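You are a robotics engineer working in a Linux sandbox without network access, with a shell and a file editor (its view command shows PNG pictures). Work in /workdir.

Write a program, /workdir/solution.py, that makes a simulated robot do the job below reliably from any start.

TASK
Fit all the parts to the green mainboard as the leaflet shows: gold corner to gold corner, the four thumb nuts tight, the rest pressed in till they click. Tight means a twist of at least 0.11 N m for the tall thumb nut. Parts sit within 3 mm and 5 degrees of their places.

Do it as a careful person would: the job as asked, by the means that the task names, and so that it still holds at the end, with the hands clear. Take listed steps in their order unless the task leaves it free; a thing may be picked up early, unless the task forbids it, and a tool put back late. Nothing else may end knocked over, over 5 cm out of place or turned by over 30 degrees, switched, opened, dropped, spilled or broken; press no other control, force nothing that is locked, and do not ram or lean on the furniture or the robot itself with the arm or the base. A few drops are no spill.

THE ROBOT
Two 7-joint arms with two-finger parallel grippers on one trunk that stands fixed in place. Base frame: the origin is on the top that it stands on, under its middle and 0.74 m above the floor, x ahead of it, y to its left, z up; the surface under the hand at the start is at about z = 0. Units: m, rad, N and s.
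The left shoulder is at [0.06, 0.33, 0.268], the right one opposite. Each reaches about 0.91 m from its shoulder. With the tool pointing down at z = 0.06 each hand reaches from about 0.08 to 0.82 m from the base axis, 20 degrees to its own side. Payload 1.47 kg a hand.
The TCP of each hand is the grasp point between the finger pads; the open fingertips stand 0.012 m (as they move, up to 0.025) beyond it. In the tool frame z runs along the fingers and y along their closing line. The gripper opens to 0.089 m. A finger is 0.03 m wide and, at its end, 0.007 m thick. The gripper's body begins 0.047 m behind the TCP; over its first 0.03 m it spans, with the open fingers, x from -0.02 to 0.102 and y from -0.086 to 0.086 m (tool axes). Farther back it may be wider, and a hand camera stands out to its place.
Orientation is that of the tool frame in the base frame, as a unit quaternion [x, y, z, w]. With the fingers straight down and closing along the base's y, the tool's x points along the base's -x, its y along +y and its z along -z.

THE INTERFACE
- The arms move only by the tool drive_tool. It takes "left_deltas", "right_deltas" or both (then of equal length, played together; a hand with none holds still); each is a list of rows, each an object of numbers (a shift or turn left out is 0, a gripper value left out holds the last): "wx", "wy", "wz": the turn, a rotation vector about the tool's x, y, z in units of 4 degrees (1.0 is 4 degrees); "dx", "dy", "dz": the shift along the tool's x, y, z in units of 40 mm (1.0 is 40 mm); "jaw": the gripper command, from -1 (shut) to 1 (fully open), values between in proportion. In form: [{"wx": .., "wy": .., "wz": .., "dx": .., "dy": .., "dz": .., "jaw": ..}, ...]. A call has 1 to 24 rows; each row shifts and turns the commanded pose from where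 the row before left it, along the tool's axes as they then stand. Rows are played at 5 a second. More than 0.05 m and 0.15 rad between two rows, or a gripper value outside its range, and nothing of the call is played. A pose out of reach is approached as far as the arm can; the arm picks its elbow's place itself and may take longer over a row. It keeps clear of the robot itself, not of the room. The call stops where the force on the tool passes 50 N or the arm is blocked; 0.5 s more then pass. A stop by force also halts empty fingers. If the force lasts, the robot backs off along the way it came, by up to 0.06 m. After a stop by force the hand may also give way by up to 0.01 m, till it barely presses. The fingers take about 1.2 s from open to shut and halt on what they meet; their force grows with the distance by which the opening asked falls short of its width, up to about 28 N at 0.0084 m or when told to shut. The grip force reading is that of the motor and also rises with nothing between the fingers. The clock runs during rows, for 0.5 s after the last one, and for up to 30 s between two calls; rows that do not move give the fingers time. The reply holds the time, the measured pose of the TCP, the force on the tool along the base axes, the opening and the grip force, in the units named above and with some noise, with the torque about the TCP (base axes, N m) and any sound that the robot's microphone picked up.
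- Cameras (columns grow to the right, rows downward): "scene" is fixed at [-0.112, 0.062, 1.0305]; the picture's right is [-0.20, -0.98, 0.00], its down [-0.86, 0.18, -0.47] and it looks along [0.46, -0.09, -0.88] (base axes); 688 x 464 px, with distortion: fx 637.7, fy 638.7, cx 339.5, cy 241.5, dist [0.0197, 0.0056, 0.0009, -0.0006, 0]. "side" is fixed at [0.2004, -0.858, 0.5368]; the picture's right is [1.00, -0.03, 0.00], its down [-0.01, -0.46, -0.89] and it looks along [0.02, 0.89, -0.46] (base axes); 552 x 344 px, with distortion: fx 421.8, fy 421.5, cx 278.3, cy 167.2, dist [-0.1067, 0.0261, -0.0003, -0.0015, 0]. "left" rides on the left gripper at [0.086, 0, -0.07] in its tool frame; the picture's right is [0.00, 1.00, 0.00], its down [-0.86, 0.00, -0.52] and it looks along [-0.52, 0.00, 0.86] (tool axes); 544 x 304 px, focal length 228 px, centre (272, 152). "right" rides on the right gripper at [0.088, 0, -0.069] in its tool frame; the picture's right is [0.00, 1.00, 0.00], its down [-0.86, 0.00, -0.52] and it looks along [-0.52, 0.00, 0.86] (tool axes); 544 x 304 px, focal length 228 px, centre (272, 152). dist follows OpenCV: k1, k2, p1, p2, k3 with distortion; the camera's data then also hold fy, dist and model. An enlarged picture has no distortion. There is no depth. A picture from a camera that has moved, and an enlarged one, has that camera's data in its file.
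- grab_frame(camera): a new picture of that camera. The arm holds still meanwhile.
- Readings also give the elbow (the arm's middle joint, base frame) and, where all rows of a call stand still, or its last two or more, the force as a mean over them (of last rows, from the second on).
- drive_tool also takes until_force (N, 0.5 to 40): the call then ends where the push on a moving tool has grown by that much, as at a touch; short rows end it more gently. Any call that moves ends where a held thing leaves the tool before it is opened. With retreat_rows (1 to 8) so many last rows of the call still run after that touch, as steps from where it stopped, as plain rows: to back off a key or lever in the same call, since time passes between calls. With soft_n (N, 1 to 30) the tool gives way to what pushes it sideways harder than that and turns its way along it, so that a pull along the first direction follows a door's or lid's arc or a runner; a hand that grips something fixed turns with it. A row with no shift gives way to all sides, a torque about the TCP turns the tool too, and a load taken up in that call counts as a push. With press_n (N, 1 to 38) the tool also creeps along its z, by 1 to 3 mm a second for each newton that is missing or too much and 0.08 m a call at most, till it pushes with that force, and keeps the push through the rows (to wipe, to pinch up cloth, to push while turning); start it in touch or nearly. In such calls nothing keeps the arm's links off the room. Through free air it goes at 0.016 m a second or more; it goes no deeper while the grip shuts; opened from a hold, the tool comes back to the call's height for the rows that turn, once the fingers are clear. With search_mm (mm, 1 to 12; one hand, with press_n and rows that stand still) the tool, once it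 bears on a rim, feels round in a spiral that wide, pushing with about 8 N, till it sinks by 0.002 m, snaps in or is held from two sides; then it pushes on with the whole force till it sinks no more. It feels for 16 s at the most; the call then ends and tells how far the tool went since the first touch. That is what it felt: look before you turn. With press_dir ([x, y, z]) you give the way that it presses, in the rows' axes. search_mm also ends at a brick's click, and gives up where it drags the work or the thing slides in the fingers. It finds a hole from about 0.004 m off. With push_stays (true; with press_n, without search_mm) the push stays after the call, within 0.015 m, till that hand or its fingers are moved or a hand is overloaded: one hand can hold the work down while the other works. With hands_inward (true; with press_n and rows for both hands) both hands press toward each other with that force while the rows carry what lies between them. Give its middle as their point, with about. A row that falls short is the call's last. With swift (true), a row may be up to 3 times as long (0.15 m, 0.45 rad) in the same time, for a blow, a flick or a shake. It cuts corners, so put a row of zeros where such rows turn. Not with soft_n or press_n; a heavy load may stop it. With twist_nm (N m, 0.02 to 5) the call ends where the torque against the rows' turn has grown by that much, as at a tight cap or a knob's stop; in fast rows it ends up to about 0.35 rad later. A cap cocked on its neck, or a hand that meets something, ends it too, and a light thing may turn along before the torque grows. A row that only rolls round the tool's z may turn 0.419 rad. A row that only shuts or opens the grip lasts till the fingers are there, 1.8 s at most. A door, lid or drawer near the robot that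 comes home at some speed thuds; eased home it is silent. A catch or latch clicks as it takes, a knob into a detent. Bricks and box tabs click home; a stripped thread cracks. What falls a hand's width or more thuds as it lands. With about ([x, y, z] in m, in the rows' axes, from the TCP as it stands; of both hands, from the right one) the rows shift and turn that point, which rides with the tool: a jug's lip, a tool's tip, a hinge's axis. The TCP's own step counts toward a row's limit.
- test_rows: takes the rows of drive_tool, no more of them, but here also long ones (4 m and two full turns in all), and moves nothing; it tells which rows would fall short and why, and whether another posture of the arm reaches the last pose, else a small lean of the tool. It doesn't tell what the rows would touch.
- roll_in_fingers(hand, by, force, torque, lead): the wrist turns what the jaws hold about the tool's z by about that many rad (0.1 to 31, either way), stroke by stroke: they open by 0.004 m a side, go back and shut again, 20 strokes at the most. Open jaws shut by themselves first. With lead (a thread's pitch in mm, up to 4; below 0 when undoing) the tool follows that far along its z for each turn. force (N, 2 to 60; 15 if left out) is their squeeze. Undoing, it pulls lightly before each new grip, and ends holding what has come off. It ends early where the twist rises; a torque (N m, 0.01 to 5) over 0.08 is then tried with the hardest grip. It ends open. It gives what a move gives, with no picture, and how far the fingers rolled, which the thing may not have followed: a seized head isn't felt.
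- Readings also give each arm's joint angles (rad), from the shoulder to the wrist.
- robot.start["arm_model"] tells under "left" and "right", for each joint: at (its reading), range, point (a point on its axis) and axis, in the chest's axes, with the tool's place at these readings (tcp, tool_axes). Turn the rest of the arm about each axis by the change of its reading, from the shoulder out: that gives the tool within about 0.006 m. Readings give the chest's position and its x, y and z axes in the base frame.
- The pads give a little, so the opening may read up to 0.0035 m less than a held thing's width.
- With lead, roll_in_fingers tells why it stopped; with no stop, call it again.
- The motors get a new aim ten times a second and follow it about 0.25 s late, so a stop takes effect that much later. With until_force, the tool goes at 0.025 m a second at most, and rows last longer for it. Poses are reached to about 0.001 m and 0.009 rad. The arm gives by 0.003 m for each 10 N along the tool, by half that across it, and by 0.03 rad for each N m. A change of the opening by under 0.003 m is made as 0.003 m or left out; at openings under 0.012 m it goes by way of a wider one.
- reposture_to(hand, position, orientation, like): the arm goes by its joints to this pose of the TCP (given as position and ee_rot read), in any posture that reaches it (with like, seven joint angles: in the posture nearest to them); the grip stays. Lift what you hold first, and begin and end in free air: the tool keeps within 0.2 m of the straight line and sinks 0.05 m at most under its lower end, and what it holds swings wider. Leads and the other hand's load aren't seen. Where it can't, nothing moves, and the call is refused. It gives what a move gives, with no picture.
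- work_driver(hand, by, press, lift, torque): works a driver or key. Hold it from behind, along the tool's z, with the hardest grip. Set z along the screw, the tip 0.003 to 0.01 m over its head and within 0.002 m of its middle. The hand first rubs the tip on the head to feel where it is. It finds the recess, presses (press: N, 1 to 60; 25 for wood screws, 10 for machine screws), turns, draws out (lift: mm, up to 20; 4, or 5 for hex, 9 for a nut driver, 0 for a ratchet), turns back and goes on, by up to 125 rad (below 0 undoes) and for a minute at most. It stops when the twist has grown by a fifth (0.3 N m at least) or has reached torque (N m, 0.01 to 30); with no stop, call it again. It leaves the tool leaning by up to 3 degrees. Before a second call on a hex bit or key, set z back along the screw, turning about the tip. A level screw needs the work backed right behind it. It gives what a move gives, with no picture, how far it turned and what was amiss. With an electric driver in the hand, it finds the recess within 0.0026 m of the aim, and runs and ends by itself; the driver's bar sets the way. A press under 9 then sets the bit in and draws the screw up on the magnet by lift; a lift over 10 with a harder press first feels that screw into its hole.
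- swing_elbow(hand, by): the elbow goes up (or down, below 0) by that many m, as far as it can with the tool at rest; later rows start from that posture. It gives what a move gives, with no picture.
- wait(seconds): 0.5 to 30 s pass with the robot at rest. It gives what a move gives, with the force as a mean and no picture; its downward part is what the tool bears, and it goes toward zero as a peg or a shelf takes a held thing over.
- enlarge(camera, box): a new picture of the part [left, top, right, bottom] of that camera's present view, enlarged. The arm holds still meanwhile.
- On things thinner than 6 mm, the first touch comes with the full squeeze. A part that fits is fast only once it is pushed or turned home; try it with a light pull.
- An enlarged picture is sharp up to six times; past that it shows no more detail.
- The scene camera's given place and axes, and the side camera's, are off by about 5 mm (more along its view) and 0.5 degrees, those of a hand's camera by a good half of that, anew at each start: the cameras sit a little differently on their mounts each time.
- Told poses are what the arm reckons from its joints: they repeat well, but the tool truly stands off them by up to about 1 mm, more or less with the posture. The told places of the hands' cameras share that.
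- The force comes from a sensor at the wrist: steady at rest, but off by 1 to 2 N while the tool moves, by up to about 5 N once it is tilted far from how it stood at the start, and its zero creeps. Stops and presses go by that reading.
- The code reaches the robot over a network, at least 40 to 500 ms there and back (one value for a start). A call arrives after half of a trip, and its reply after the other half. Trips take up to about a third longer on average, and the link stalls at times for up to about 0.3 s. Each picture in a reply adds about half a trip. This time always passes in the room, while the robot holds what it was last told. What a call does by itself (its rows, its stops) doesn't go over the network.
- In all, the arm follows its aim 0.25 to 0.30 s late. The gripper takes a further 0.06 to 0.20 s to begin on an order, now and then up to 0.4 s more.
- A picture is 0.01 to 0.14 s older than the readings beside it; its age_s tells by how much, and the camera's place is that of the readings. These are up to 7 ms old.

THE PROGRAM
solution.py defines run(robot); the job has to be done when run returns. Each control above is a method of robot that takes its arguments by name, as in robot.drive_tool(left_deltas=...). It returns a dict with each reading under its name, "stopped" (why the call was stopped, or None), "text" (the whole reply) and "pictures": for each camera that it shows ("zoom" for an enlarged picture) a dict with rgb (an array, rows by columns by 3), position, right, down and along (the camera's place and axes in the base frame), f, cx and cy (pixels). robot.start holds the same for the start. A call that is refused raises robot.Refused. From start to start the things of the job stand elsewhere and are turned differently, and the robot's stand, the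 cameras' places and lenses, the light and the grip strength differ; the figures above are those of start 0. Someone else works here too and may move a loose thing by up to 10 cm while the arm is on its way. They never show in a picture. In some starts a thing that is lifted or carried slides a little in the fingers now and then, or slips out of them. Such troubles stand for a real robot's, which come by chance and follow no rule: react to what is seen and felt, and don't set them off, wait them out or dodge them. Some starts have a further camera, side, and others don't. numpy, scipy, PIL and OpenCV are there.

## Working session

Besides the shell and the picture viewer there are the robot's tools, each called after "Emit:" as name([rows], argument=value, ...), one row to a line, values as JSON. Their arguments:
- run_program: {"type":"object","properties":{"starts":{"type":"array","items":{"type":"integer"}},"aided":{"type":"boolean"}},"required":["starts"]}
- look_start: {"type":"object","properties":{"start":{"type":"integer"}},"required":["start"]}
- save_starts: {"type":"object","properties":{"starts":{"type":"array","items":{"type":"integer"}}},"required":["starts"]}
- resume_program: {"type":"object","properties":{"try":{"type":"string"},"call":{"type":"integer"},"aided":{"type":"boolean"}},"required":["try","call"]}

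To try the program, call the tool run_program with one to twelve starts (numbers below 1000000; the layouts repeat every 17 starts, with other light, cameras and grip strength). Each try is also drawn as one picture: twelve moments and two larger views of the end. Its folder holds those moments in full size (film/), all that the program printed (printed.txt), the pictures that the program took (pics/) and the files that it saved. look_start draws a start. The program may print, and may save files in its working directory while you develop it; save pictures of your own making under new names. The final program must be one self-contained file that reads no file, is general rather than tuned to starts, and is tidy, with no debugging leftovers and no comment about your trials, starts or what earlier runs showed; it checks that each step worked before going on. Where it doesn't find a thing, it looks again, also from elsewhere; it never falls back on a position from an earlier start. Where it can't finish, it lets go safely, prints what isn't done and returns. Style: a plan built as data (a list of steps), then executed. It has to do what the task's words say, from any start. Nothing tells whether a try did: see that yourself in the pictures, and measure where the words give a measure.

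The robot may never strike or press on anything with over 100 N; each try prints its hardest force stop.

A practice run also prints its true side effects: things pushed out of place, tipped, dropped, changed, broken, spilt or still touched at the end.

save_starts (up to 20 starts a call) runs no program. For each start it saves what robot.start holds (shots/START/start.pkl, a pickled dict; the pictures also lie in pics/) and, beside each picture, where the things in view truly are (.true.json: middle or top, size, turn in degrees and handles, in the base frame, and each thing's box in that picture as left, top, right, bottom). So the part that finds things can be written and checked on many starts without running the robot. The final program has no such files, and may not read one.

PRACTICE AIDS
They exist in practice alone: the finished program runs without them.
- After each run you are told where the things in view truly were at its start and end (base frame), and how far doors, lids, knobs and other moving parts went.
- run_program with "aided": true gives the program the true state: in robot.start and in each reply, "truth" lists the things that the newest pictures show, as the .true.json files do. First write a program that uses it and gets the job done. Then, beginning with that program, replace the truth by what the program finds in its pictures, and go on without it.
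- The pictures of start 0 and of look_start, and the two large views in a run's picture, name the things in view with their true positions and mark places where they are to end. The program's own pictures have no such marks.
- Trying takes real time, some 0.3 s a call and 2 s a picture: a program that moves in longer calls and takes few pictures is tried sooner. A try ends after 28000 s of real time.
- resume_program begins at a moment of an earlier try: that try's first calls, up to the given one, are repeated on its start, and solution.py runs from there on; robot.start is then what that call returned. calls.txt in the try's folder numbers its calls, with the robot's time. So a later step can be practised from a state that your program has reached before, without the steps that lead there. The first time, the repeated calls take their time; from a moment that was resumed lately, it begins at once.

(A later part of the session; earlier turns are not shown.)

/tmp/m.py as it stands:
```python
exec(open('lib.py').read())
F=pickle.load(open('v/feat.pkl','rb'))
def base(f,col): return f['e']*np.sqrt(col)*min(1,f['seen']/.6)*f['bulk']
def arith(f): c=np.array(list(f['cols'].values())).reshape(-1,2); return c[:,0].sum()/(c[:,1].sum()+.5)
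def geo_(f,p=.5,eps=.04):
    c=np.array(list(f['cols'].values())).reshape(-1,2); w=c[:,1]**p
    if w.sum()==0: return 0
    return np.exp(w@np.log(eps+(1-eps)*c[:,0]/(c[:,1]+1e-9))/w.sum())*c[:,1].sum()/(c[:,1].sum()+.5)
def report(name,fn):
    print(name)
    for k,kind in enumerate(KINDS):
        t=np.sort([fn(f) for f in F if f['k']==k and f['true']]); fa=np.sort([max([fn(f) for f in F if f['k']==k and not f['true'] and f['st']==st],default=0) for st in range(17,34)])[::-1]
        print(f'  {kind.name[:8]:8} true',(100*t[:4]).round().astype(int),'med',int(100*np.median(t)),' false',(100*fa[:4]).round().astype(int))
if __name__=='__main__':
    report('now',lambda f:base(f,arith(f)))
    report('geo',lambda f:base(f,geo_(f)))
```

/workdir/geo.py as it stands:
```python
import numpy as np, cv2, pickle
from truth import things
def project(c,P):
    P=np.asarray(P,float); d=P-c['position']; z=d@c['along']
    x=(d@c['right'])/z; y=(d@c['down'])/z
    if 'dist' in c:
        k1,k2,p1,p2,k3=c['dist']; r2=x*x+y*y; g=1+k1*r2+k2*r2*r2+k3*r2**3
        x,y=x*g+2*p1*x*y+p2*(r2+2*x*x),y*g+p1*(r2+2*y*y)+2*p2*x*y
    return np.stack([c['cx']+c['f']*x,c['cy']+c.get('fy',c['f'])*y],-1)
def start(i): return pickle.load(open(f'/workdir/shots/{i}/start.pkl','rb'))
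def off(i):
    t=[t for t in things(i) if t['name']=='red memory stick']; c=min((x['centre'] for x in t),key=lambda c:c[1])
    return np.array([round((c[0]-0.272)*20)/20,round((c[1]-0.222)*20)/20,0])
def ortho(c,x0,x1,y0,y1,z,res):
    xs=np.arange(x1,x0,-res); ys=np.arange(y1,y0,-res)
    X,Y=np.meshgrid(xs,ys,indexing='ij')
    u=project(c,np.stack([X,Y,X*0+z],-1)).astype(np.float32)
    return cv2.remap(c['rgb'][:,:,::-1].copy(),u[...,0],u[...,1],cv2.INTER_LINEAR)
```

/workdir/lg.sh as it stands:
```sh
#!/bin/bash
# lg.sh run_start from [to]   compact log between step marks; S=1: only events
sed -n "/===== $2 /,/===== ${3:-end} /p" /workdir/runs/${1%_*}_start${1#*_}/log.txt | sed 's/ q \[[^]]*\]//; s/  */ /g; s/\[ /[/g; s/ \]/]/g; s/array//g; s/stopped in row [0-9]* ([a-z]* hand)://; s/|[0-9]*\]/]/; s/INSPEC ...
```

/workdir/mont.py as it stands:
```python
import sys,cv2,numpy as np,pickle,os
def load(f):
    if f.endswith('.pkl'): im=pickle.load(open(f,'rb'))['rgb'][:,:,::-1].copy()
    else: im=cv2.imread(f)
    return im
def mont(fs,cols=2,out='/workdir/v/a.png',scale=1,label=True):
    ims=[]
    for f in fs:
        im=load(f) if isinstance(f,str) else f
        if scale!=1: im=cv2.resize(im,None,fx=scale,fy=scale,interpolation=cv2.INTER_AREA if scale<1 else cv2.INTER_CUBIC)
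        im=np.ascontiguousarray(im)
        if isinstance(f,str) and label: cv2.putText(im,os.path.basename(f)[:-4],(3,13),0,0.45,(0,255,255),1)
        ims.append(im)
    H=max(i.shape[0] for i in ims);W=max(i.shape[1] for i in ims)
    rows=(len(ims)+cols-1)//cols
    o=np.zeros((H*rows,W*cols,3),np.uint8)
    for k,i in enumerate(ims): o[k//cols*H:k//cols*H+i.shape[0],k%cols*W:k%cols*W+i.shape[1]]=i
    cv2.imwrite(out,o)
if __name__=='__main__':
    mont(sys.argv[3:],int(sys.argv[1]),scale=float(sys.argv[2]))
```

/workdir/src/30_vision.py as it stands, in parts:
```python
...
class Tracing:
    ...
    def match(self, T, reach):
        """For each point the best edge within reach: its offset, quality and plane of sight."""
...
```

```bash
cd /workdir && PYTHONPATH=. python /tmp/m.py; cat lib.py | head -60; cat t_scan.py; ls runs | tr '\n' ' ' | cut -c1-1500; du -sh runs; df -h /workdir | tail -1
```

```text
import glob,pickle,os,sys,time
os.environ.setdefault('OMP_NUM_THREADS','1'); os.environ.setdefault('OPENBLAS_NUM_THREADS','1')
os.environ.setdefault('LOGF','/workdir/v/log.txt')
_fs=sorted(glob.glob('/workdir/src/*.py'))
for _f in _fs[:2]+['/workdir/dev/devlog.py']+_fs[2:]: exec(compile(open(_f).read(),_f,'exec'))
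cv2.setNumThreads(1)
from mont import mont
import geo,truth
DUMP[0]=False
WB=np.array([[0,1,0],[-1,0,0],[0,0,1.]])
def boardof(st): return pose(WB,geo.off(st%17)*1000+[320,60,0])
def overlay(v,items,gamma=0.75,r=10):
    im=np.ascontiguousarray((255*(v.rgb[:,:,::-1]/255)**gamma).astype(np.uint8))
    for it in items:
        sh,T=it[:2]; col=it[2] if len(it)>2 else (0,0,255)
        pp,t,w=sh.outline(apply(inverse(T),v.eye),it[3] if len(it)>3 else 500)
        for p in v.project(apply(T,pp)):
            if np.abs(p).max()<2000: cv2.circle(im,(int(p[0]*16),int(p[1]*16)),r,col,-1,cv2.LINE_AA,4)
    return im
def crop(v,P,size,out=150):
    s=v.scale(P); k=out/(size*s); c=v.project(P)
    M=np.array([[k,0,out/2-k*c[0]],[0,k,out/2-k*c[1]]]); rgb=cv2.warpAffine(cv2.GaussianBlur(v.rgb,(0,0),max(.3/k,.1)),M,(out,out),flags=cv2.INTER_CUBIC)
    cc=M@np.r_[v.c,1]; return View(rgb,v.T,v.f*k,*cc)
def label(im,t,y=11): cv2.putText(im,t,(1,y),0,.4,(0,255,255)); return im
def ldv(f):
    d=pickle.load(open(f,'rb')); v=View(d['rgb'] if 'rgb' in d else cv2.imdecode(d['jpg'],1),d['T'],d['f'],*d['c']); v.d=d; v.name=os.path.basename(f)[:-4]
    if 'screens' in d: v.screens=[(Shape(s),T) for s,T in d['screens']]
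    else: v.screens=[(fingers(w) if d['tool'] is not None and distance(P,d['tool'])<1 else gripper(w),P) for w,P in d['hands']]
    return v
def data(st,pat,run='01[12]'): return [ldv(f) for f in sorted(glob.glob(f'/workdir/runs/{run}_start{st}/*_{pat}.pkl'))]
def pic(d,n): return ldv(glob.glob(f'{d}/{n:03d}_*.pkl')[0])
def tiles_of(st):
    hs,B,C=pickle.load(open('/workdir/cal.pkl','rb'))[st]; vs=data(st,'whole')+data(st,'tile')
    for v in vs: v.T=C@v.T
    return B,vs
def restore(s,robot=None):
    class R: start={**s['reply'],'pictures':None}
    b=Bench(robot or R); BB[0]=b; b.camera_error=s['camera_error']
    b.furnish(s['board'],(LEAFLET,s['leaflet'][0]) if s['leaflet'] else (LEAFLET_ROOM,s['board']))
    b.parts=[Part(KINDS[k],T,None if i is None else PLAN[i]) for k,T,i in s['parts']]
    for h,d in zip(b.hands,s['hands']):
        h.__dict__.update(d); h.held=None if d['held'] is None else b.parts[d['held']]
    return b
TN={'processor':'new processor','memory stick':'red memory stick','thumb nut':'tall thumb nut'}
exec(open('lib.py').read())
def one(st):
    B,vs=tiles_of(st); L=leaflet_from_above(vs[0],B)
    class R: start=geo.start(st%17)
    b=Bench(R); BB[0]=b; b.furnish(B,(LEAFLET,L)); tr=truth.things(st%17); t=time.time(); out=[]
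    global best_sighting
    bs=best_sighting
    def spy(b,k,ch):
        m,T=bs(b,k,ch)
        if T is not None:
            p=apply(T,k.shape.centre); d=min([np.linalg.norm(1000*np.array(x['centre'])-p) for x in tr if x['name']==TN.get(k.name,k.name)],default=-1)
            v=min(vs[1:],key=lambda v:np.abs(v.project(p)/v.size-.5).max())
            out.append((k.name,m,d,label(label(overlay(crop(v,p,2.6*k.shape.radius,110),[(k.shape,T,(0,255,0) if m>SURE else (0,0,255),120)],r=7),f'{m:.2f}'),f'{st%17} d{d:.0f}',106)))
        return m,T
    best_sighting=spy; scan(b,vs[1:],PLAUSIBLE); best_sighting=bs
    print(st,f'{time.time()-t:.0f}s'); return out
if __name__=='__main__':
    from multiprocessing import Pool
    R=Pool(2).map(one,range(17,34),1); pickle.dump(R,open('v/scan.pkl','wb'))
002_start14 003_start14 004_start14 005_start14 006_start0 006_start1 006_start14 006_start6 007_start1 007_start10 007_start11 007_start13 007_start14 007_start3 008_start14 009_start1 009_start10 009_start14 009_start16 009_start3 010_start10 011_start17 011_start18 011_start19 011_start20 011_start21 011_start22 011_start23 011_start24 011_start25 012_start26 012_start27 012_start28 012_start29 012_start30 012_start31 012_start32 012_start33 013_start34 014_start37 014_start40 014_start42 014_start44 014_start45 014_start46 014_start47 014_start50 015_start11 015_start13 016_start11 016_start13 017_start1 017_start2 017_start4 017_start5 017_start7 017_start9 018_start0 018_start1 018_start14 018_start2 018_start5 018_start9 019_start0 019_start10 019_start11 019_start12 019_start13 019_start3 019_start6 019_start8 020_start10 
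2.6G	runs
/dev/vda        252G  4.1G   78G   6% /Traceback (most recent call last):
  File "/tmp/m.py", line 1, in <module>
    exec(open('lib.py').read())
    ~~~~^^^^^^^^^^^^^^^^^^^^^^^
  File "<string>", line 5, in <module>
  File "/workdir/src/00_head.py", line 8, in <module>
    import cv2
ModuleNotFoundError: No module named 'cv2'
```

```bash
cd /workdir && echo $PYTHONPATH; PYTHONPATH=.:$PYTHONPATH python /tmp/m.py; cat t_cand.py
```

```text
now
  copper h true [47 61 64 72] med 84  false [20 17 15 13]
  graphics true [48 49 52 54] med 55  false [34 31 14 12]
  memory s true [39 42 43 44] med 52  false [51 26 26 20]
  network  true [41 53 54 54] med 59  false [25 18  0  0]
  blue hea true [47 49 51 54] med 70  false [29 21 20 16]
  licence  true [51 56 56 57] med 60  false [37 29  0  0]
  boot mod true [58 60 61 63] med 67  false [36 34 22  0]
  security true [45 50 59 59] med 64  false [34 14  0  0]
  processo true [52 57 57 58] med 63  false [54 52 48 47]
  beeper   true [53 58 62 62] med 67  false [55 53 50 47]
  narrow h true [65 66 66 66] med 71  false [62 59 59 58]
  thumb nu true [40 40 41 41] med 49  false [49 49 47 46]
geo
  copper h true [47 62 64 72] med 84  false [21 17 17 15]
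  graphics true [48 48 52 53] med 55  false [31 23 14 11]
  memory s true [40 42 42 43] med 53  false [51 24 22 15]
  network  true [40 53 54 54] med 59  false [25 17  0  0]
  blue hea true [47 49 51 54] med 70  false [29 21 20 16]
  licence  true [52 56 56 57] med 60  false [25 19  0  0]
  boot mod true [58 60 61 63] med 67  false [36 33 22  0]
  security true [46 50 59 59] med 63  false [29 14  0  0]
  processo true [39 45 45 52] med 61  false [44 38 36 32]
  beeper   true [50 57 62 62] med 67  false [46 45 45 44]
  narrow h true [65 66 66 66] med 71  false [62 59 59 58]
  thumb nu true [40 40 41 41] med 49  false [49 49 47 46]
"""collect true and false candidates in the scene tiles -> v/cand.pkl"""
exec(open('lib.py').read())
def one(st):
    B,vs=tiles_of(st); L=leaflet_from_above(vs[0],B)
    class R: start=geo.start(st%17)
    b=Bench(R); BB[0]=b; b.furnish(B,(LEAFLET,L)); tr=truth.things(st%17); out=[]
    scan(b,vs[1:],SURE); good=[]
    for p in b.parts:
        d=min([np.linalg.norm(1000*np.array(x['centre'])-p.centre) for x in tr if x['name']==TN.get(p.kind.name,p.kind.name)],default=0)
        if d<14: good.append(p)
    b.parts=good
    for p in good:
        oth=b.things([p]); i=max(range(1,len(vs)),key=lambda i:merit(p.kind.shape,p.pose,[vs[i]],oth)); out.append((st,KINDS.index(p.kind),True,i,p.pose,good.index(p)))
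    global merit
    m0=merit; known=[t for t in b.things() if t[0] not in (MAT,HOLDERS)]
    charts=[Chart(view,looked_at(view,20),170,pitch).cover(known) for pitch in (1.2,2.) for view in vs[1:]]
    for kind in KINDS:
        if kind in (NARROW_SINK,NUT): charts=[c.cover([(HOLDERS,B)]) for c in charts]
        def spy(shape,T,views,others):
            c=apply(T,shape.centre)
            if all(np.linalg.norm(1000*np.array(x['centre'])-c)>22 for x in tr if x['name']==TN.get(kind.name,kind.name)): out.append((st,KINDS.index(kind),False,vs.index(views[0]),T,None))
            return 0
        merit=spy; best_sighting(b,kind,charts); merit=m0
    return st,state(b),out
if __name__=='__main__':
    from multiprocessing import Pool
    pickle.dump(Pool(2).map(one,range(17,34),1),open('v/cand.pkl','wb'))
```

```bash
cd /workdir && grep -h " PIN " runs/01[6-9]*/log.txt | sed 's/^\[[^]]*\] PIN //; s/\[[^]]*\] -> //; s/ r\[.*//' | python -c "
import sys,re,collections
d=collections.defaultdict(list)
for l in sys.stdin:
    m=re.match(r'([a-z ]+) ([0-9.]+) (.*)',l); d[m[1]].append((float(m[2]),re.sub(r' +',' ',m[3].strip())))
for k,v in d.items():
    v.sort(); print(k,len(v),'med',v[len(v)//2][0],v[:7])
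"; grep -h "PIN beeper" runs/019*/log.txt | cut -c1-200 | sed 's/  */ /g'
```

```text
processor 10 med 0.45 [(0.28, '[-160.3 108.3 4.3]'), (0.31, '[-138.9 -101.9 20.4]'), (0.31, '[-140.5 -101.5 16.4]'), (0.35, '[-146.2 -103.3 12.8]'), (0.37, '[-150.7 -103.4 13.8]'), (0.45, '[-150.8 -104.2 13.1]'), (0.5, '[-290.2 -79.2 22. ]')]
memory stick 67 med 0.6 [(0.41, '[-214.4 -46.8 11.2]'), (0.49, '[-163.7 -53.9 11.8]'), (0.5, '[-162.3 -48.3 13.8]'), (0.5, '[-220.2 -47.4 11.8]'), (0.51, '[-247.2 -47.1 12.7]'), (0.53, '[-161.7 -48.9 13.7]'), (0.53, '[-163.1 -47.3 12.7]')]
blue heat sink 13 med 0.61 [(0.45, '[237.8 135.3 8.8]'), (0.51, '[250. 127.9 17.3]'), (0.52, '[273. 25.6 11.7]'), (0.53, '[246.1 135.9 4.2]'), (0.58, '[258.7 137.9 25.8]'), (0.58, '[274.3 134.3 6.8]'), (0.61, '[272.8 25. 11.8]')]
licence key 22 med 0.58 [(0.49, '[260.7 83.9 11.3]'), (0.5, '[261. 84.4 11. ]'), (0.5, '[261. 84.5 11.4]'), (0.51, '[261.9 85.8 11.5]'), (0.54, '[261.3 84.6 11. ]'), (0.54, '[261.6 84. 10.4]'), (0.55, '[260.6 84.8 10.8]')]
narrow heat sink 20 med 0.66 [(0.45, '[-131.9 48.5 32. ]'), (0.48, '[278.6 141.2 6.7]'), (0.54, '[220.5 34.9 16. ]'), (0.55, '[189.7 23.2 12.5]'), (0.55, '[191.6 24.7 11.7]'), (0.55, '[220.7 34.2 16. ]'), (0.56, '[193.3 24.1 10.6]')]
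boot module 34 med 0.54 [(0.44, '[175.6 84.3 10. ]'), (0.5, '[171.3 86.2 11.4]'), (0.51, '[ -71.1 -161.6 0.3]'), (0.52, '[172. 83.9 10.1]'), (0.52, '[172.2 84.9 10.9]'), (0.52, '[173.5 85.1 11. ]'), (0.52, '[173.7 86.1 11.6]')]
security module 36 med 0.61 [(0.06, '[ -20.9 -118.9 8.6]'), (0.07, '[ 55.6 -126.6 20. ]'), (0.49, '[ 36.6 -161.3 0.7]'), (0.5, '[ 33.7 -162.1 -0.2]'), (0.54, '[245.3 9.2 15.4]'), (0.55, '[263.1 104.6 14.8]'), (0.56, '[159.8 39.5 15.8]')]
copper heat sink 11 med 0.65 [(0.52, '[217.3 -59.4 12.2]'), (0.53, '[217.1 -60.1 12.6]'), (0.57, '[ 43.9 -36.7 43.6]'), (0.61, '[197.3 -53.5 12.9]'), (0.63, '[198. -60.2 16.6]'), (0.65, '[ 303.9 -174.5 0.2]'), (0.7, '[197.4 -55.8 12.2]')]
thumb nut 24 med 0.48 [(0.16, '[ 314.8 -121.5 9.3]'), (0.18, '[-197.7 94.7 25.8]'), (0.26, '[-316.6 171.6 17.7]'), (0.3, '[325.1 -39.9 48.7]'), (0.31, '[329. -1. 11.5]'), (0.32, '[-151.2 -126.8 19.3]'), (0.32, '[-219.1 99.4 30. ]')]
graphics card 35 med 0.48 [(0.09, '[342.9 -13.2 19.3]'), (0.17, '[285.1 -24.8 20.9]'), (0.22, '[237.4 35. 34.8]'), (0.23, '[-141.8 -4.5 60.3]'), (0.31, '[-142.5 -4.6 58.6]'), (0.32, '[236.8 35.8 36. ]'), (0.34, '[-244.6 52.3 9.6]')]
beeper 41 med 0.65 [(0.21, '[206.7 87.5 25.9]'), (0.23, '[198. 15. 68.2]'), (0.24, '[ -71. -152.7 7.8]'), (0.27, '[ 32.5 -161.9 -1.3]'), (0.28, '[ 44.3 -160.2 4.6]'), (0.29, '[197.9 15. 68.1]'), (0.34, '[ 35.3 -157.2 -3.4]')]
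network card 29 med 0.54 [(0.23, '[259.9 -18.4 21.2]'), (0.32, '[259.8 -18.3 21.4]'), (0.43, '[-233.5 95.9 12.1]'), (0.46, '[-233.5 96.1 12.9]'), (0.47, '[-234.1 95.2 13. ]'), (0.48, '[-233.9 96.3 12.9]'), (0.49, '[-233.5 96. 11.1]')]
[247|61] PIN beeper [0.67 0.67 0.67 0.67 0.61 0.6 ] -> 0.67 [179.2 129.8 18.7] r[ 47.1 -84.7 56.7]
[175|52] PIN beeper [0.73 0.73 0.73 0.72 0.72 0.72] -> 0.73 [303.2 85.4 12.9] r[ 1.3 -1.4 86. ]
[235|61] PIN beeper [0.79 0.79 0.79 0.79 0.79 0.78] -> 0.79 [-140.2 -163.2 1.5] r[ -0.3 -0.2 151.6]
[237|57] PIN beeper [0.65 0.65 0.65 0.54 0.52 0.52] -> 0.65 [327.5 25.4 18.2] r[-30.1 -83.5 -19.1]
[92|43] PIN beeper [0.62 0.62] -> 0.62 [290. 27.7 17.7] r[106.5 -42.6 115.1]
[178|52] PIN beeper [0.71 0.7 0.7 0.7 0.63 0.63] -> 0.71 [289.8 27.6 16.6] r[103.1 -41.3 118.2]
[250|64] PIN beeper [0.67 0.66 0.65 0.56 0.56 0.52] -> 0.67 [195.4 132.9 18.2] r[ 31.2 -87.5 45.4]
[146|47] PIN beeper [0.33 0.3 0.29 0.27 0.23 0.22] -> 0.39 [209. 85.3 18.4] r[108.3 4.4 140.2]
[307|72] PIN beeper [0.36 0.35 0.32 0.31 0.29 0.24] -> 0.36 [208.2 85.9 21.4] r[ -97.7 36.1 -105. ]
[313|75] PIN beeper [0.19 0. 0. 0. 0. 0. ] -> 0.21 [206.7 87.5 25.9] r[-102.6 67. -82.5]
[344|87] PIN beeper [0.28 0.28 0.28 0.27 0.25 0.25] -> 0.28 [ 44.3 -160.2 4.6] r[-28.8 -7.8 97.3]
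[350|90] PIN beeper [0.35 0.34 0.34 0.33 0.31 0.31] -> 0.36 [ 37.3 -153.7 -1.3] r[ 23.2 22.7 -112.6]
[392|95] PIN beeper [0.27 0.27 0.25 0.23 0.21 0.21] -> 0.27 [ 32.5 -161.9 -1.3] r[ -32.3 8.6 -144.9]
[397|98] PIN beeper [0.34 0.33 0.32 0.32 0.31 0.3 ] -> 0.34 [ 35.3 -157.2 -3.4] r[ -3.9 21.6 -104.1]
[208|54] PIN beeper [0.71 0.71 0.7 0.7 0.7 0.7 ] -> 0.71 [182.4 114.2 17.8] r[-33.7 -81.9 -22.5]
[269|68] PIN beeper [0.73 0.72 0.72 0.72 0.71 0.7 ] -> 0.73 [288.3 -67.6 18.7] r[-35.3 -84.5 -20.1]
[110|45] PIN beeper [0.71 0.71] -> 0.71 [303.5 84.1 12.7] r[ 0. -1. -159.3]
[219|63] PIN beeper [0.7 0.7 0.7 0.7 0.69 0.69] -> 0.71 [303.3 84.6 12.8] r[ -0.5 -0.9 173.2]
```

```bash
cd /workdir && for s in 0 6 8 11 12 13; do echo "--- $s"; S=1 W=140 ./lg.sh 019_$s 14 15 | grep -e "PIN beeper" -e PICK -e TAKE -e INSP -e DOWN -e PUSHED -e SETBACK -e CHECK | head -16; done
```

```text
--- 0
[247] PIN beeper -> 0.67 [179.2 129.8 18.7] r[47.1 -84.7 56.7]
[247] PICK right c5.2 ['Site', 'Sharing'] tilt 16/105 16.0 [28.0, 26.0] [-6.4 0 -2]
[273] TAKE c0.8 tilt 0 16.0 [0 -1.6 14.5]
[282] INSP 0.81 0.81 [1.21 0.25 0.43] [-0.68 1.84 -0.43] [-202.2 -61.3 144.7] r[-20.6 -50.1 9.1] 39
[286] INSP 0.78 0.78 [-0.24 0.1 -0.02] [-0.62 -0.23 -0.67] [-202 -61.3 144.5] r[-19.8 -50.4 8.6] 41
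[312] INSP 0.58 0.59 [-0.56 -1.72 1.09] [-3.86 2.55 -4.59] [-100.4 94.5 49.4] r[2.6 -3.7 4.4] 43
[318] INSP 0.62 0.62 [-1.05 0.29 0.05] [0.81 0.04 1.2] [-100.2 93.3 39.5] r[-0.1 0.9 -1.3] 45
[324] DOWN [1.2 7.09 0.27] [-99.3 95 35.9] r[0.2 -0.2 0] 6.900000000000002
[330] PUSHED False [1.92 7.09 0.43]
[330] INSP 0.62 0.62 [-0.08 0.61 -0.27] [0.97 -3.53 11.79] [-99.5 94.7 36.3] r[-3.7 0.6 -11.7] 47
[335] INSP 0.60 0.61 [-0.01 0.11 0.05] [0.1 2.41 2.62] [-101 92.7 38.2] r[1.6 0.7 -2.6] 49
[340] DOWN [1.98 7.79 0.5] [-100.8 92.2 36.6] r[-0.4 0.2 0.2] 6.900000000000002
[347] PUSHED False [3.33 4.55 0.76]
[347] INSP 0.30 0.65 [3.05 -0 -1.44] [1.51 -29.15 4.24] [-100.9 90.3 38] r[-28.5 -4.6 -2.8] 51
[352] INSP 0.68 0.68 [-0.32 -0.14 0.81] [0.23 -1.59 -1.46] [-101.3 89.2 37.5] r[-29.7 -4.9 -1.4] 53
[361] DOWN [1.18 8.8 1.42] [-99.8 95.2 37.6] r[-1.4 -0.2 0.1] 6.900000000000002
--- 6
[208] PIN beeper -> 0.71 [182.4 114.2 17.8] r[-33.7 -81.9 -22.5]
[208] PICK left c7.7 ['Site'] tilt 16/75 16.0 [28.0] [-3.2 0 13]
[255] SETBACK the beeper had to be moved to a place with more room 41
[269] PIN beeper -> 0.73 [288.3 -67.6 18.7] r[-35.3 -84.5 -20.1]
[269] PICK left c6.2 ['Site', 'Sharing'] tilt 10/90 16.0 [28.0, 26.0] [-3.2 0 -2]
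[297] TAKE c1.5 tilt 15 16.0 [0 11.2 17.5]
[310] INSP 0.69 0.69 [1.3 0.04 0.33] [0.58 -1.65 1.22] [161.3 89.2 141.3] r[57.2 12 153.3] 46
[313] INSP 0.68 0.67 [0.1 0.14 0.13] [-1.18 -0.36 0.45] [161.4 89.3 141.2] r[57 10.9 154.4] 48
[332] INSP 0.82 0.84 [0.08 -0.64 -0.8] [2.56 -1.09 1.28] [-101.2 93.4 51.5] r[3.2 1.8 178.1] 50
[336] INSP 0.79 0.78 [-0.23 -0.51 -0.19] [-0.36 -0.5 1.95] [-99.4 93.3 39.2] r[-1.3 0.8 178.2] 52
[341] DOWN [0.34 7.36 0.13] [-99.9 93.7 36.2] r[-0.1 -0.2 -180] 6.900000000000002
[346] PUSHED True [0.24 1.18 0.45]
[349] CHECK beeper 0.91 [-99.6 94.1 30] r[-0.1 1.8 -179.9] [0.45 1.16 1.16] True 54
--- 8
[219] PIN beeper -> 0.71 [303.3 84.6 12.8] r[-0.5 -0.9 173.2]
[219] PICK right c0.6 ['Site', 'Site'] tilt 1/0 16.0 [28.0, 25.0] [0 0 8.5]
[241] INSP 0.33 0.33 [1.64 0.34 -1.33] [-0.34 5.54 -5.04] [-103.8 94.6 52] r[-8.3 0.6 -174.8] 39
[246] INSP 0.33 0.32 [0.42 -0.41 -0.37] [-1.62 -3.57 -3.85] [-98.8 93.7 39.6] r[5.7 1.5 -176] 41
[252] DOWN [1.89 9.31 0.92] [-101.6 95.1 38.1] r[1.2 -0.8 179.9] 6.900000000000002
[257] PUSHED True [1.91 2.51 0.67]
[260] CHECK beeper 0.76 [-100.2 94.5 31] r[-0.4 -0.5 180] [0.54 2.16 0.41] True 43
[288] CHECK beeper 0.85 [-99.5 94 29.7] r[-0.2 -0.3 179.9] [0.52 0.91 0.28] False 45
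[315] CHECK beeper 0.86 [-99.6 94.1 29.8] r[-0.5 -0.5 180] [0.43 1.04 0.46] False 47
[341] CHECK beeper 0.86 [-99.4 94 29.8] r[-1.3 -0.8 180] [0.64 1 0.97] False 49
[341] SETBACK the beeper does not go home 49
[341] CHECK beeper 0.87 [-99.4 94 29.7] r[-0.9 -0.9 180] [0.58 0.86 0.82] False 51
[368] CHECK beeper 0.86 [-99.5 94.1 29.8] r[1.7 0.3 -179.9] [0.54 0.98 1.08] False 53
[394] CHECK beeper 0.85 [-99.4 94 29.6] r[1.8 0.3 -179.9] [0.6 0.84 1.17] False 55
[420] CHECK beeper 0.85 [-99.6 94.2 29.9] r[1.4 0.1 -179.9] [0.46 1.06 0.91] False 57
[420] SETBACK the beeper does not go home 57
--- 11
[237] PIN beeper -> 0.65 [327.5 25.4 18.2] r[-30.1 -83.5 -19.1]
[237] PICK left c7.8 ['Site', 'Site'] tilt 44/45 16.0 [28.0, 25.0] [6.18 -1.66 11.5]
[281] INSP 0.64 0.60 [-0.7 0.34 -0.8] [3.58 1.97 6.13] [-100.9 94 52] r[2.2 -3.7 173.1] 46
[287] INSP 0.57 0.58 [0.39 -0.07 -0.2] [-0.52 0.32 -0.39] [-100.1 94 40.1] r[-0.3 0.1 -179.6] 48
[291] DOWN [1.01 6.77 0.08] [-100.9 94.4 35.6] r[0.1 0.1 180] 6.900000000000002
[295] PUSHED True [0.89 0.66 0.49]
[298] CHECK beeper 0.86 [-99.2 93.8 30.4] r[-3.3 2.2 179.9] [0.81 1.6 2.54] True 50
[327] CHECK beeper 0.89 [-99.5 94 29.9] r[-0.5 -1.3 179.9] [0.51 1.12 0.89] False 52
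[354] CHECK beeper 0.88 [-99.5 94 29.8] r[-0.3 -1.2 179.9] [0.53 1.05 0.76] False 54
[382] CHECK beeper 0.90 [-99.5 94 29.8] r[-0.3 -1 179.9] [0.5 1 0.64] False 56
[382] SETBACK the beeper does not go home 56
[382] CHECK beeper 0.89 [-99.5 94 29.8] r[-0.3 -1.1 179.9] [0.49 1.02 0.7] False 58
[410] CHECK beeper 0.89 [-99.6 94.1 29.8] r[-0.2 -1.6 179.8] [0.41 0.96 1.01] False 60
[437] CHECK beeper 0.87 [-99.6 94.1 29.7] r[-0.5 -1.4 179.9] [0.41 0.87 0.93] False 62
[464] CHECK beeper 0.88 [-99.6 94.1 29.7] r[-0.5 -1.5 179.9] [0.41 0.87 0.99] False 64
[464] SETBACK the beeper does not go home 64
--- 12
[178] PIN beeper -> 0.71 [289.8 27.6 16.6] r[103.1 -41.3 118.2]
[178] PICK left c7.1 ['Site', 'Sharing'] tilt 7/90 16.0 [28.0, 26.0] [-1.55 0.41 -5]
[208] TAKE c0.8 tilt 0 16.0 [1.39 -0.8 14.5]
[217] INSP 0.69 0.69 [-0.67 -0.45 -0.38] [1.53 4.59 1.26] [161.7 89.8 222.4] r[-69.2 14.4 -151.3] 38
[220] INSP 0.69 0.69 [0.87 -0.09 -0.4] [0.93 -0.92 -0.64] [160.8 89.7 222.1] r[-68.4 13 -152.5] 40
[236] INSP 0.55 0.55 [-1.21 -0.44 0.5] [-1.84 1.98 -3.94] [-99.6 94.2 50.4] r[2.6 1 3.9] 42
[240] INSP 0.65 0.66 [0.77 -0.56 -0.77] [-0.65 0.83 -5.14] [-101.2 94.5 40.2] r[1 0.8 5] 44
[245] DOWN [0.76 6.62 0.25] [-100.2 94.7 35.4] r[0.1 0.2 0.1] 6.900000000000002
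[252] PUSHED False [1.48 6.31 0.53]
[252] INSP 0.63 0.65 [-0.04 0.25 -0.37] [2.14 -0.3 -1.61] [-100.6 94.9 35.5] r[-1.5 1.5 1.7] 46
[254] INSP 0.67 0.67 [-0.09 0.19 -0.26] [0.23 -1.28 1.54] [-98.4 92.3 38.4] r[-1.1 -1.4 -1.6] 48
[258] DOWN [2.04 7.82 0.69] [-98.9 92.3 36.6] r[-0.4 -0.4 -0.4] 6.900000000000002
[270] PUSHED False [8.83 -0.67 1.89]
[270] INSP 0.36 0.66 [3.32 -0.26 -3.83] [-5.51 -38.89 0.96] [-98.5 95 35.8] r[-19.3 -32.1 -1.5] 50
[274] INSP 0.72 0.71 [0.78 0.27 -0.52] [4.21 0.69 -1.51] [-100.9 93.7 40.2] r[-1.4 2.1 3.5] 52
[279] DOWN [0.53 7.99 0.38] [-99.6 94.4 36.8] r[0.2 0.3 -0] 6.900000000000002
--- 13
[250] PIN beeper -> 0.67 [195.4 132.9 18.2] r[31.2 -87.5 45.4]
[250] PICK left c5.3 ['Site', 'Sharing'] tilt 17/105 16.0 [28.0, 26.0] [-6.4 0 -2]
[281] TAKE c1.0 tilt 0 16.0 [0 -1.6 14.5]
[292] INSP 0.63 0.62 [2.39 0.14 -1.32] [0.73 -0.06 1.81] [209.1 41.2 221.9] r[-78.7 13.1 -159.2] 40
[295] INSP 0.63 0.61 [-0.37 -0.7 -0.08] [-0.16 0.45 -2.31] [209.3 40.4 222] r[-79 9.6 -158.6] 42
[311] INSP 0.70 0.70 [0.28 -0.36 -1.23] [0.84 1.51 -2.59] [-100.9 95.3 51.8] r[1.5 1 2.5] 44
[314] INSP 0.71 0.70 [-1.17 0.4 1.09] [-0.67 2.28 -2.91] [-99.9 94 39.4] r[2.2 -0.8 3] 46
[318] DOWN [1.34 8.42 0.2] [-99.3 95.2 37.2] r[0.1 -0.2 0] 6.900000000000002
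[326] PUSHED False [4.49 3.29 1.59]
[326] INSP 0.45 0.72 [1.27 0.04 -2.22] [-1.56 -11.66 -7.7] [-98.7 94.9 33.9] r[-10.3 0.8 7.7] 48
[328] INSP 0.67 0.68 [-0.32 -0.38 -0.47] [1.74 -0.16 4.47] [-101 93.1 38.5] r[0.2 2.4 -4.3] 50
[333] DOWN [0.66 6.69 0.51] [-99.8 94.6 35.5] r[0.3 0.1 -0.4] 6.900000000000002
[340] PUSHED False [0.83 5.48 0.36]
[340] INSP 0.75 0.75 [0.2 -0.18 -0.08] [-2.59 -1.74 4.03] [-99.6 94.3 34.3] r[-1.8 -1.4 -4.3] 52
[342] INSP 0.66 0.67 [0.07 0.14 0.29] [0.24 7.19 -1.79] [-99.7 95.2 39.9] r[7 -1 1.5] 54
[346] DOWN [0.62 6.78 0.42] [-99.4 94.1 35.6] r[-0.3 -0.1 -0.2] 6.900000000000002
```

```bash
cd /workdir && cat show.py; python show.py 019_13 45o 46o 47 48 019_12 43o 44o 45 46; for s in 0 6 8 11; do S=1 W=140 ./lg.sh 019_$s 15 16 | grep -e DOWN -e PUSHED;  S=1 W=140 ./lg.sh 019_$s 12 14 | grep -e DOWN -e PUSHED; done
```

```text
"""show.py run_start n[:size] ... : pictures with overlay of the parts as known after it"""
exec(open('lib.py').read())
d='runs/%s_start%s'%tuple(sys.argv[1].split('_')); ims=[]
for a in sys.argv[2:]:
    if '_' in a: d='runs/%s_start%s'%tuple(a.split('_')); continue
    n=int(a.rstrip('o')); v=pic(d,n)
    try: s=pic(d,n+1).d['state'] if a.endswith('oo') else v.d['state']
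    except IndexError: s=v.d['state']
    im=overlay(v,[(KINDS[k].shape,T,(0,255,255) if i is None else (255,0,255),150) for k,T,i in s['parts']] if a.endswith('o') else [],r=9)
    im=cv2.resize(im,(544,round(544*im.shape[0]/im.shape[1])))[:340]; im=cv2.copyMakeBorder(im,0,340-im.shape[0],0,0,0) if 'scene' in ''.join(sys.argv) else im[:304]
    ims.append(label(im,d[5:]+' '+v.name))
while len(ims)%3 and len(ims)>3: ims.append(0*ims[0])
cv2.imwrite('v/a.png',np.vstack([np.hstack(ims[i:i+3]) for i in range(0,len(ims),3)]))
[495] DOWN [0.19 8.64 0.23] [-99.9 56.1 37.4] r[0.2 0 179.8] 6.900000000000002
[498] PUSHED True [0.88 1.34 0.11]
[387] DOWN [0.44 7.34 0.17] [-100.1 55.6 36.1] r[0.1 0.2 -180] 6.900000000000002
[391] PUSHED True [0.45 1.15 0.34]
[191] DOWN [0.3 7.96 0.57] [50.7 96.9 36.8] r[-0.5 0.5 179.7] 6.900000000000002
[195] PUSHED True [0.12 1.46 0.63]
[539] DOWN [0.3 9.2 0.34] [-99.8 56.2 38] r[0.2 -0.4 179.9] 6.900000000000002
[546] PUSHED True [1.3 1.73 0.91]
[201] DOWN [0.19 8.6 0.36] [51 96.8 37.4] r[0.1 0.5 179.9] 6.900000000000002
[204] PUSHED True [0.43 0.61 0.43]
[603] DOWN [0.49 9.92 0.19] [-99.5 55.9 38.7] r[-0.2 -0.1 179.9] 6.900000000000002
[607] PUSHED True [0.9 1.71 0.35]
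[221] DOWN [0.33 7.22 0.36] [50.7 97.2 36] r[0.2 0.3 0.1] 6.900000000000002
[225] PUSHED True [0.47 0.66 0.64]
```

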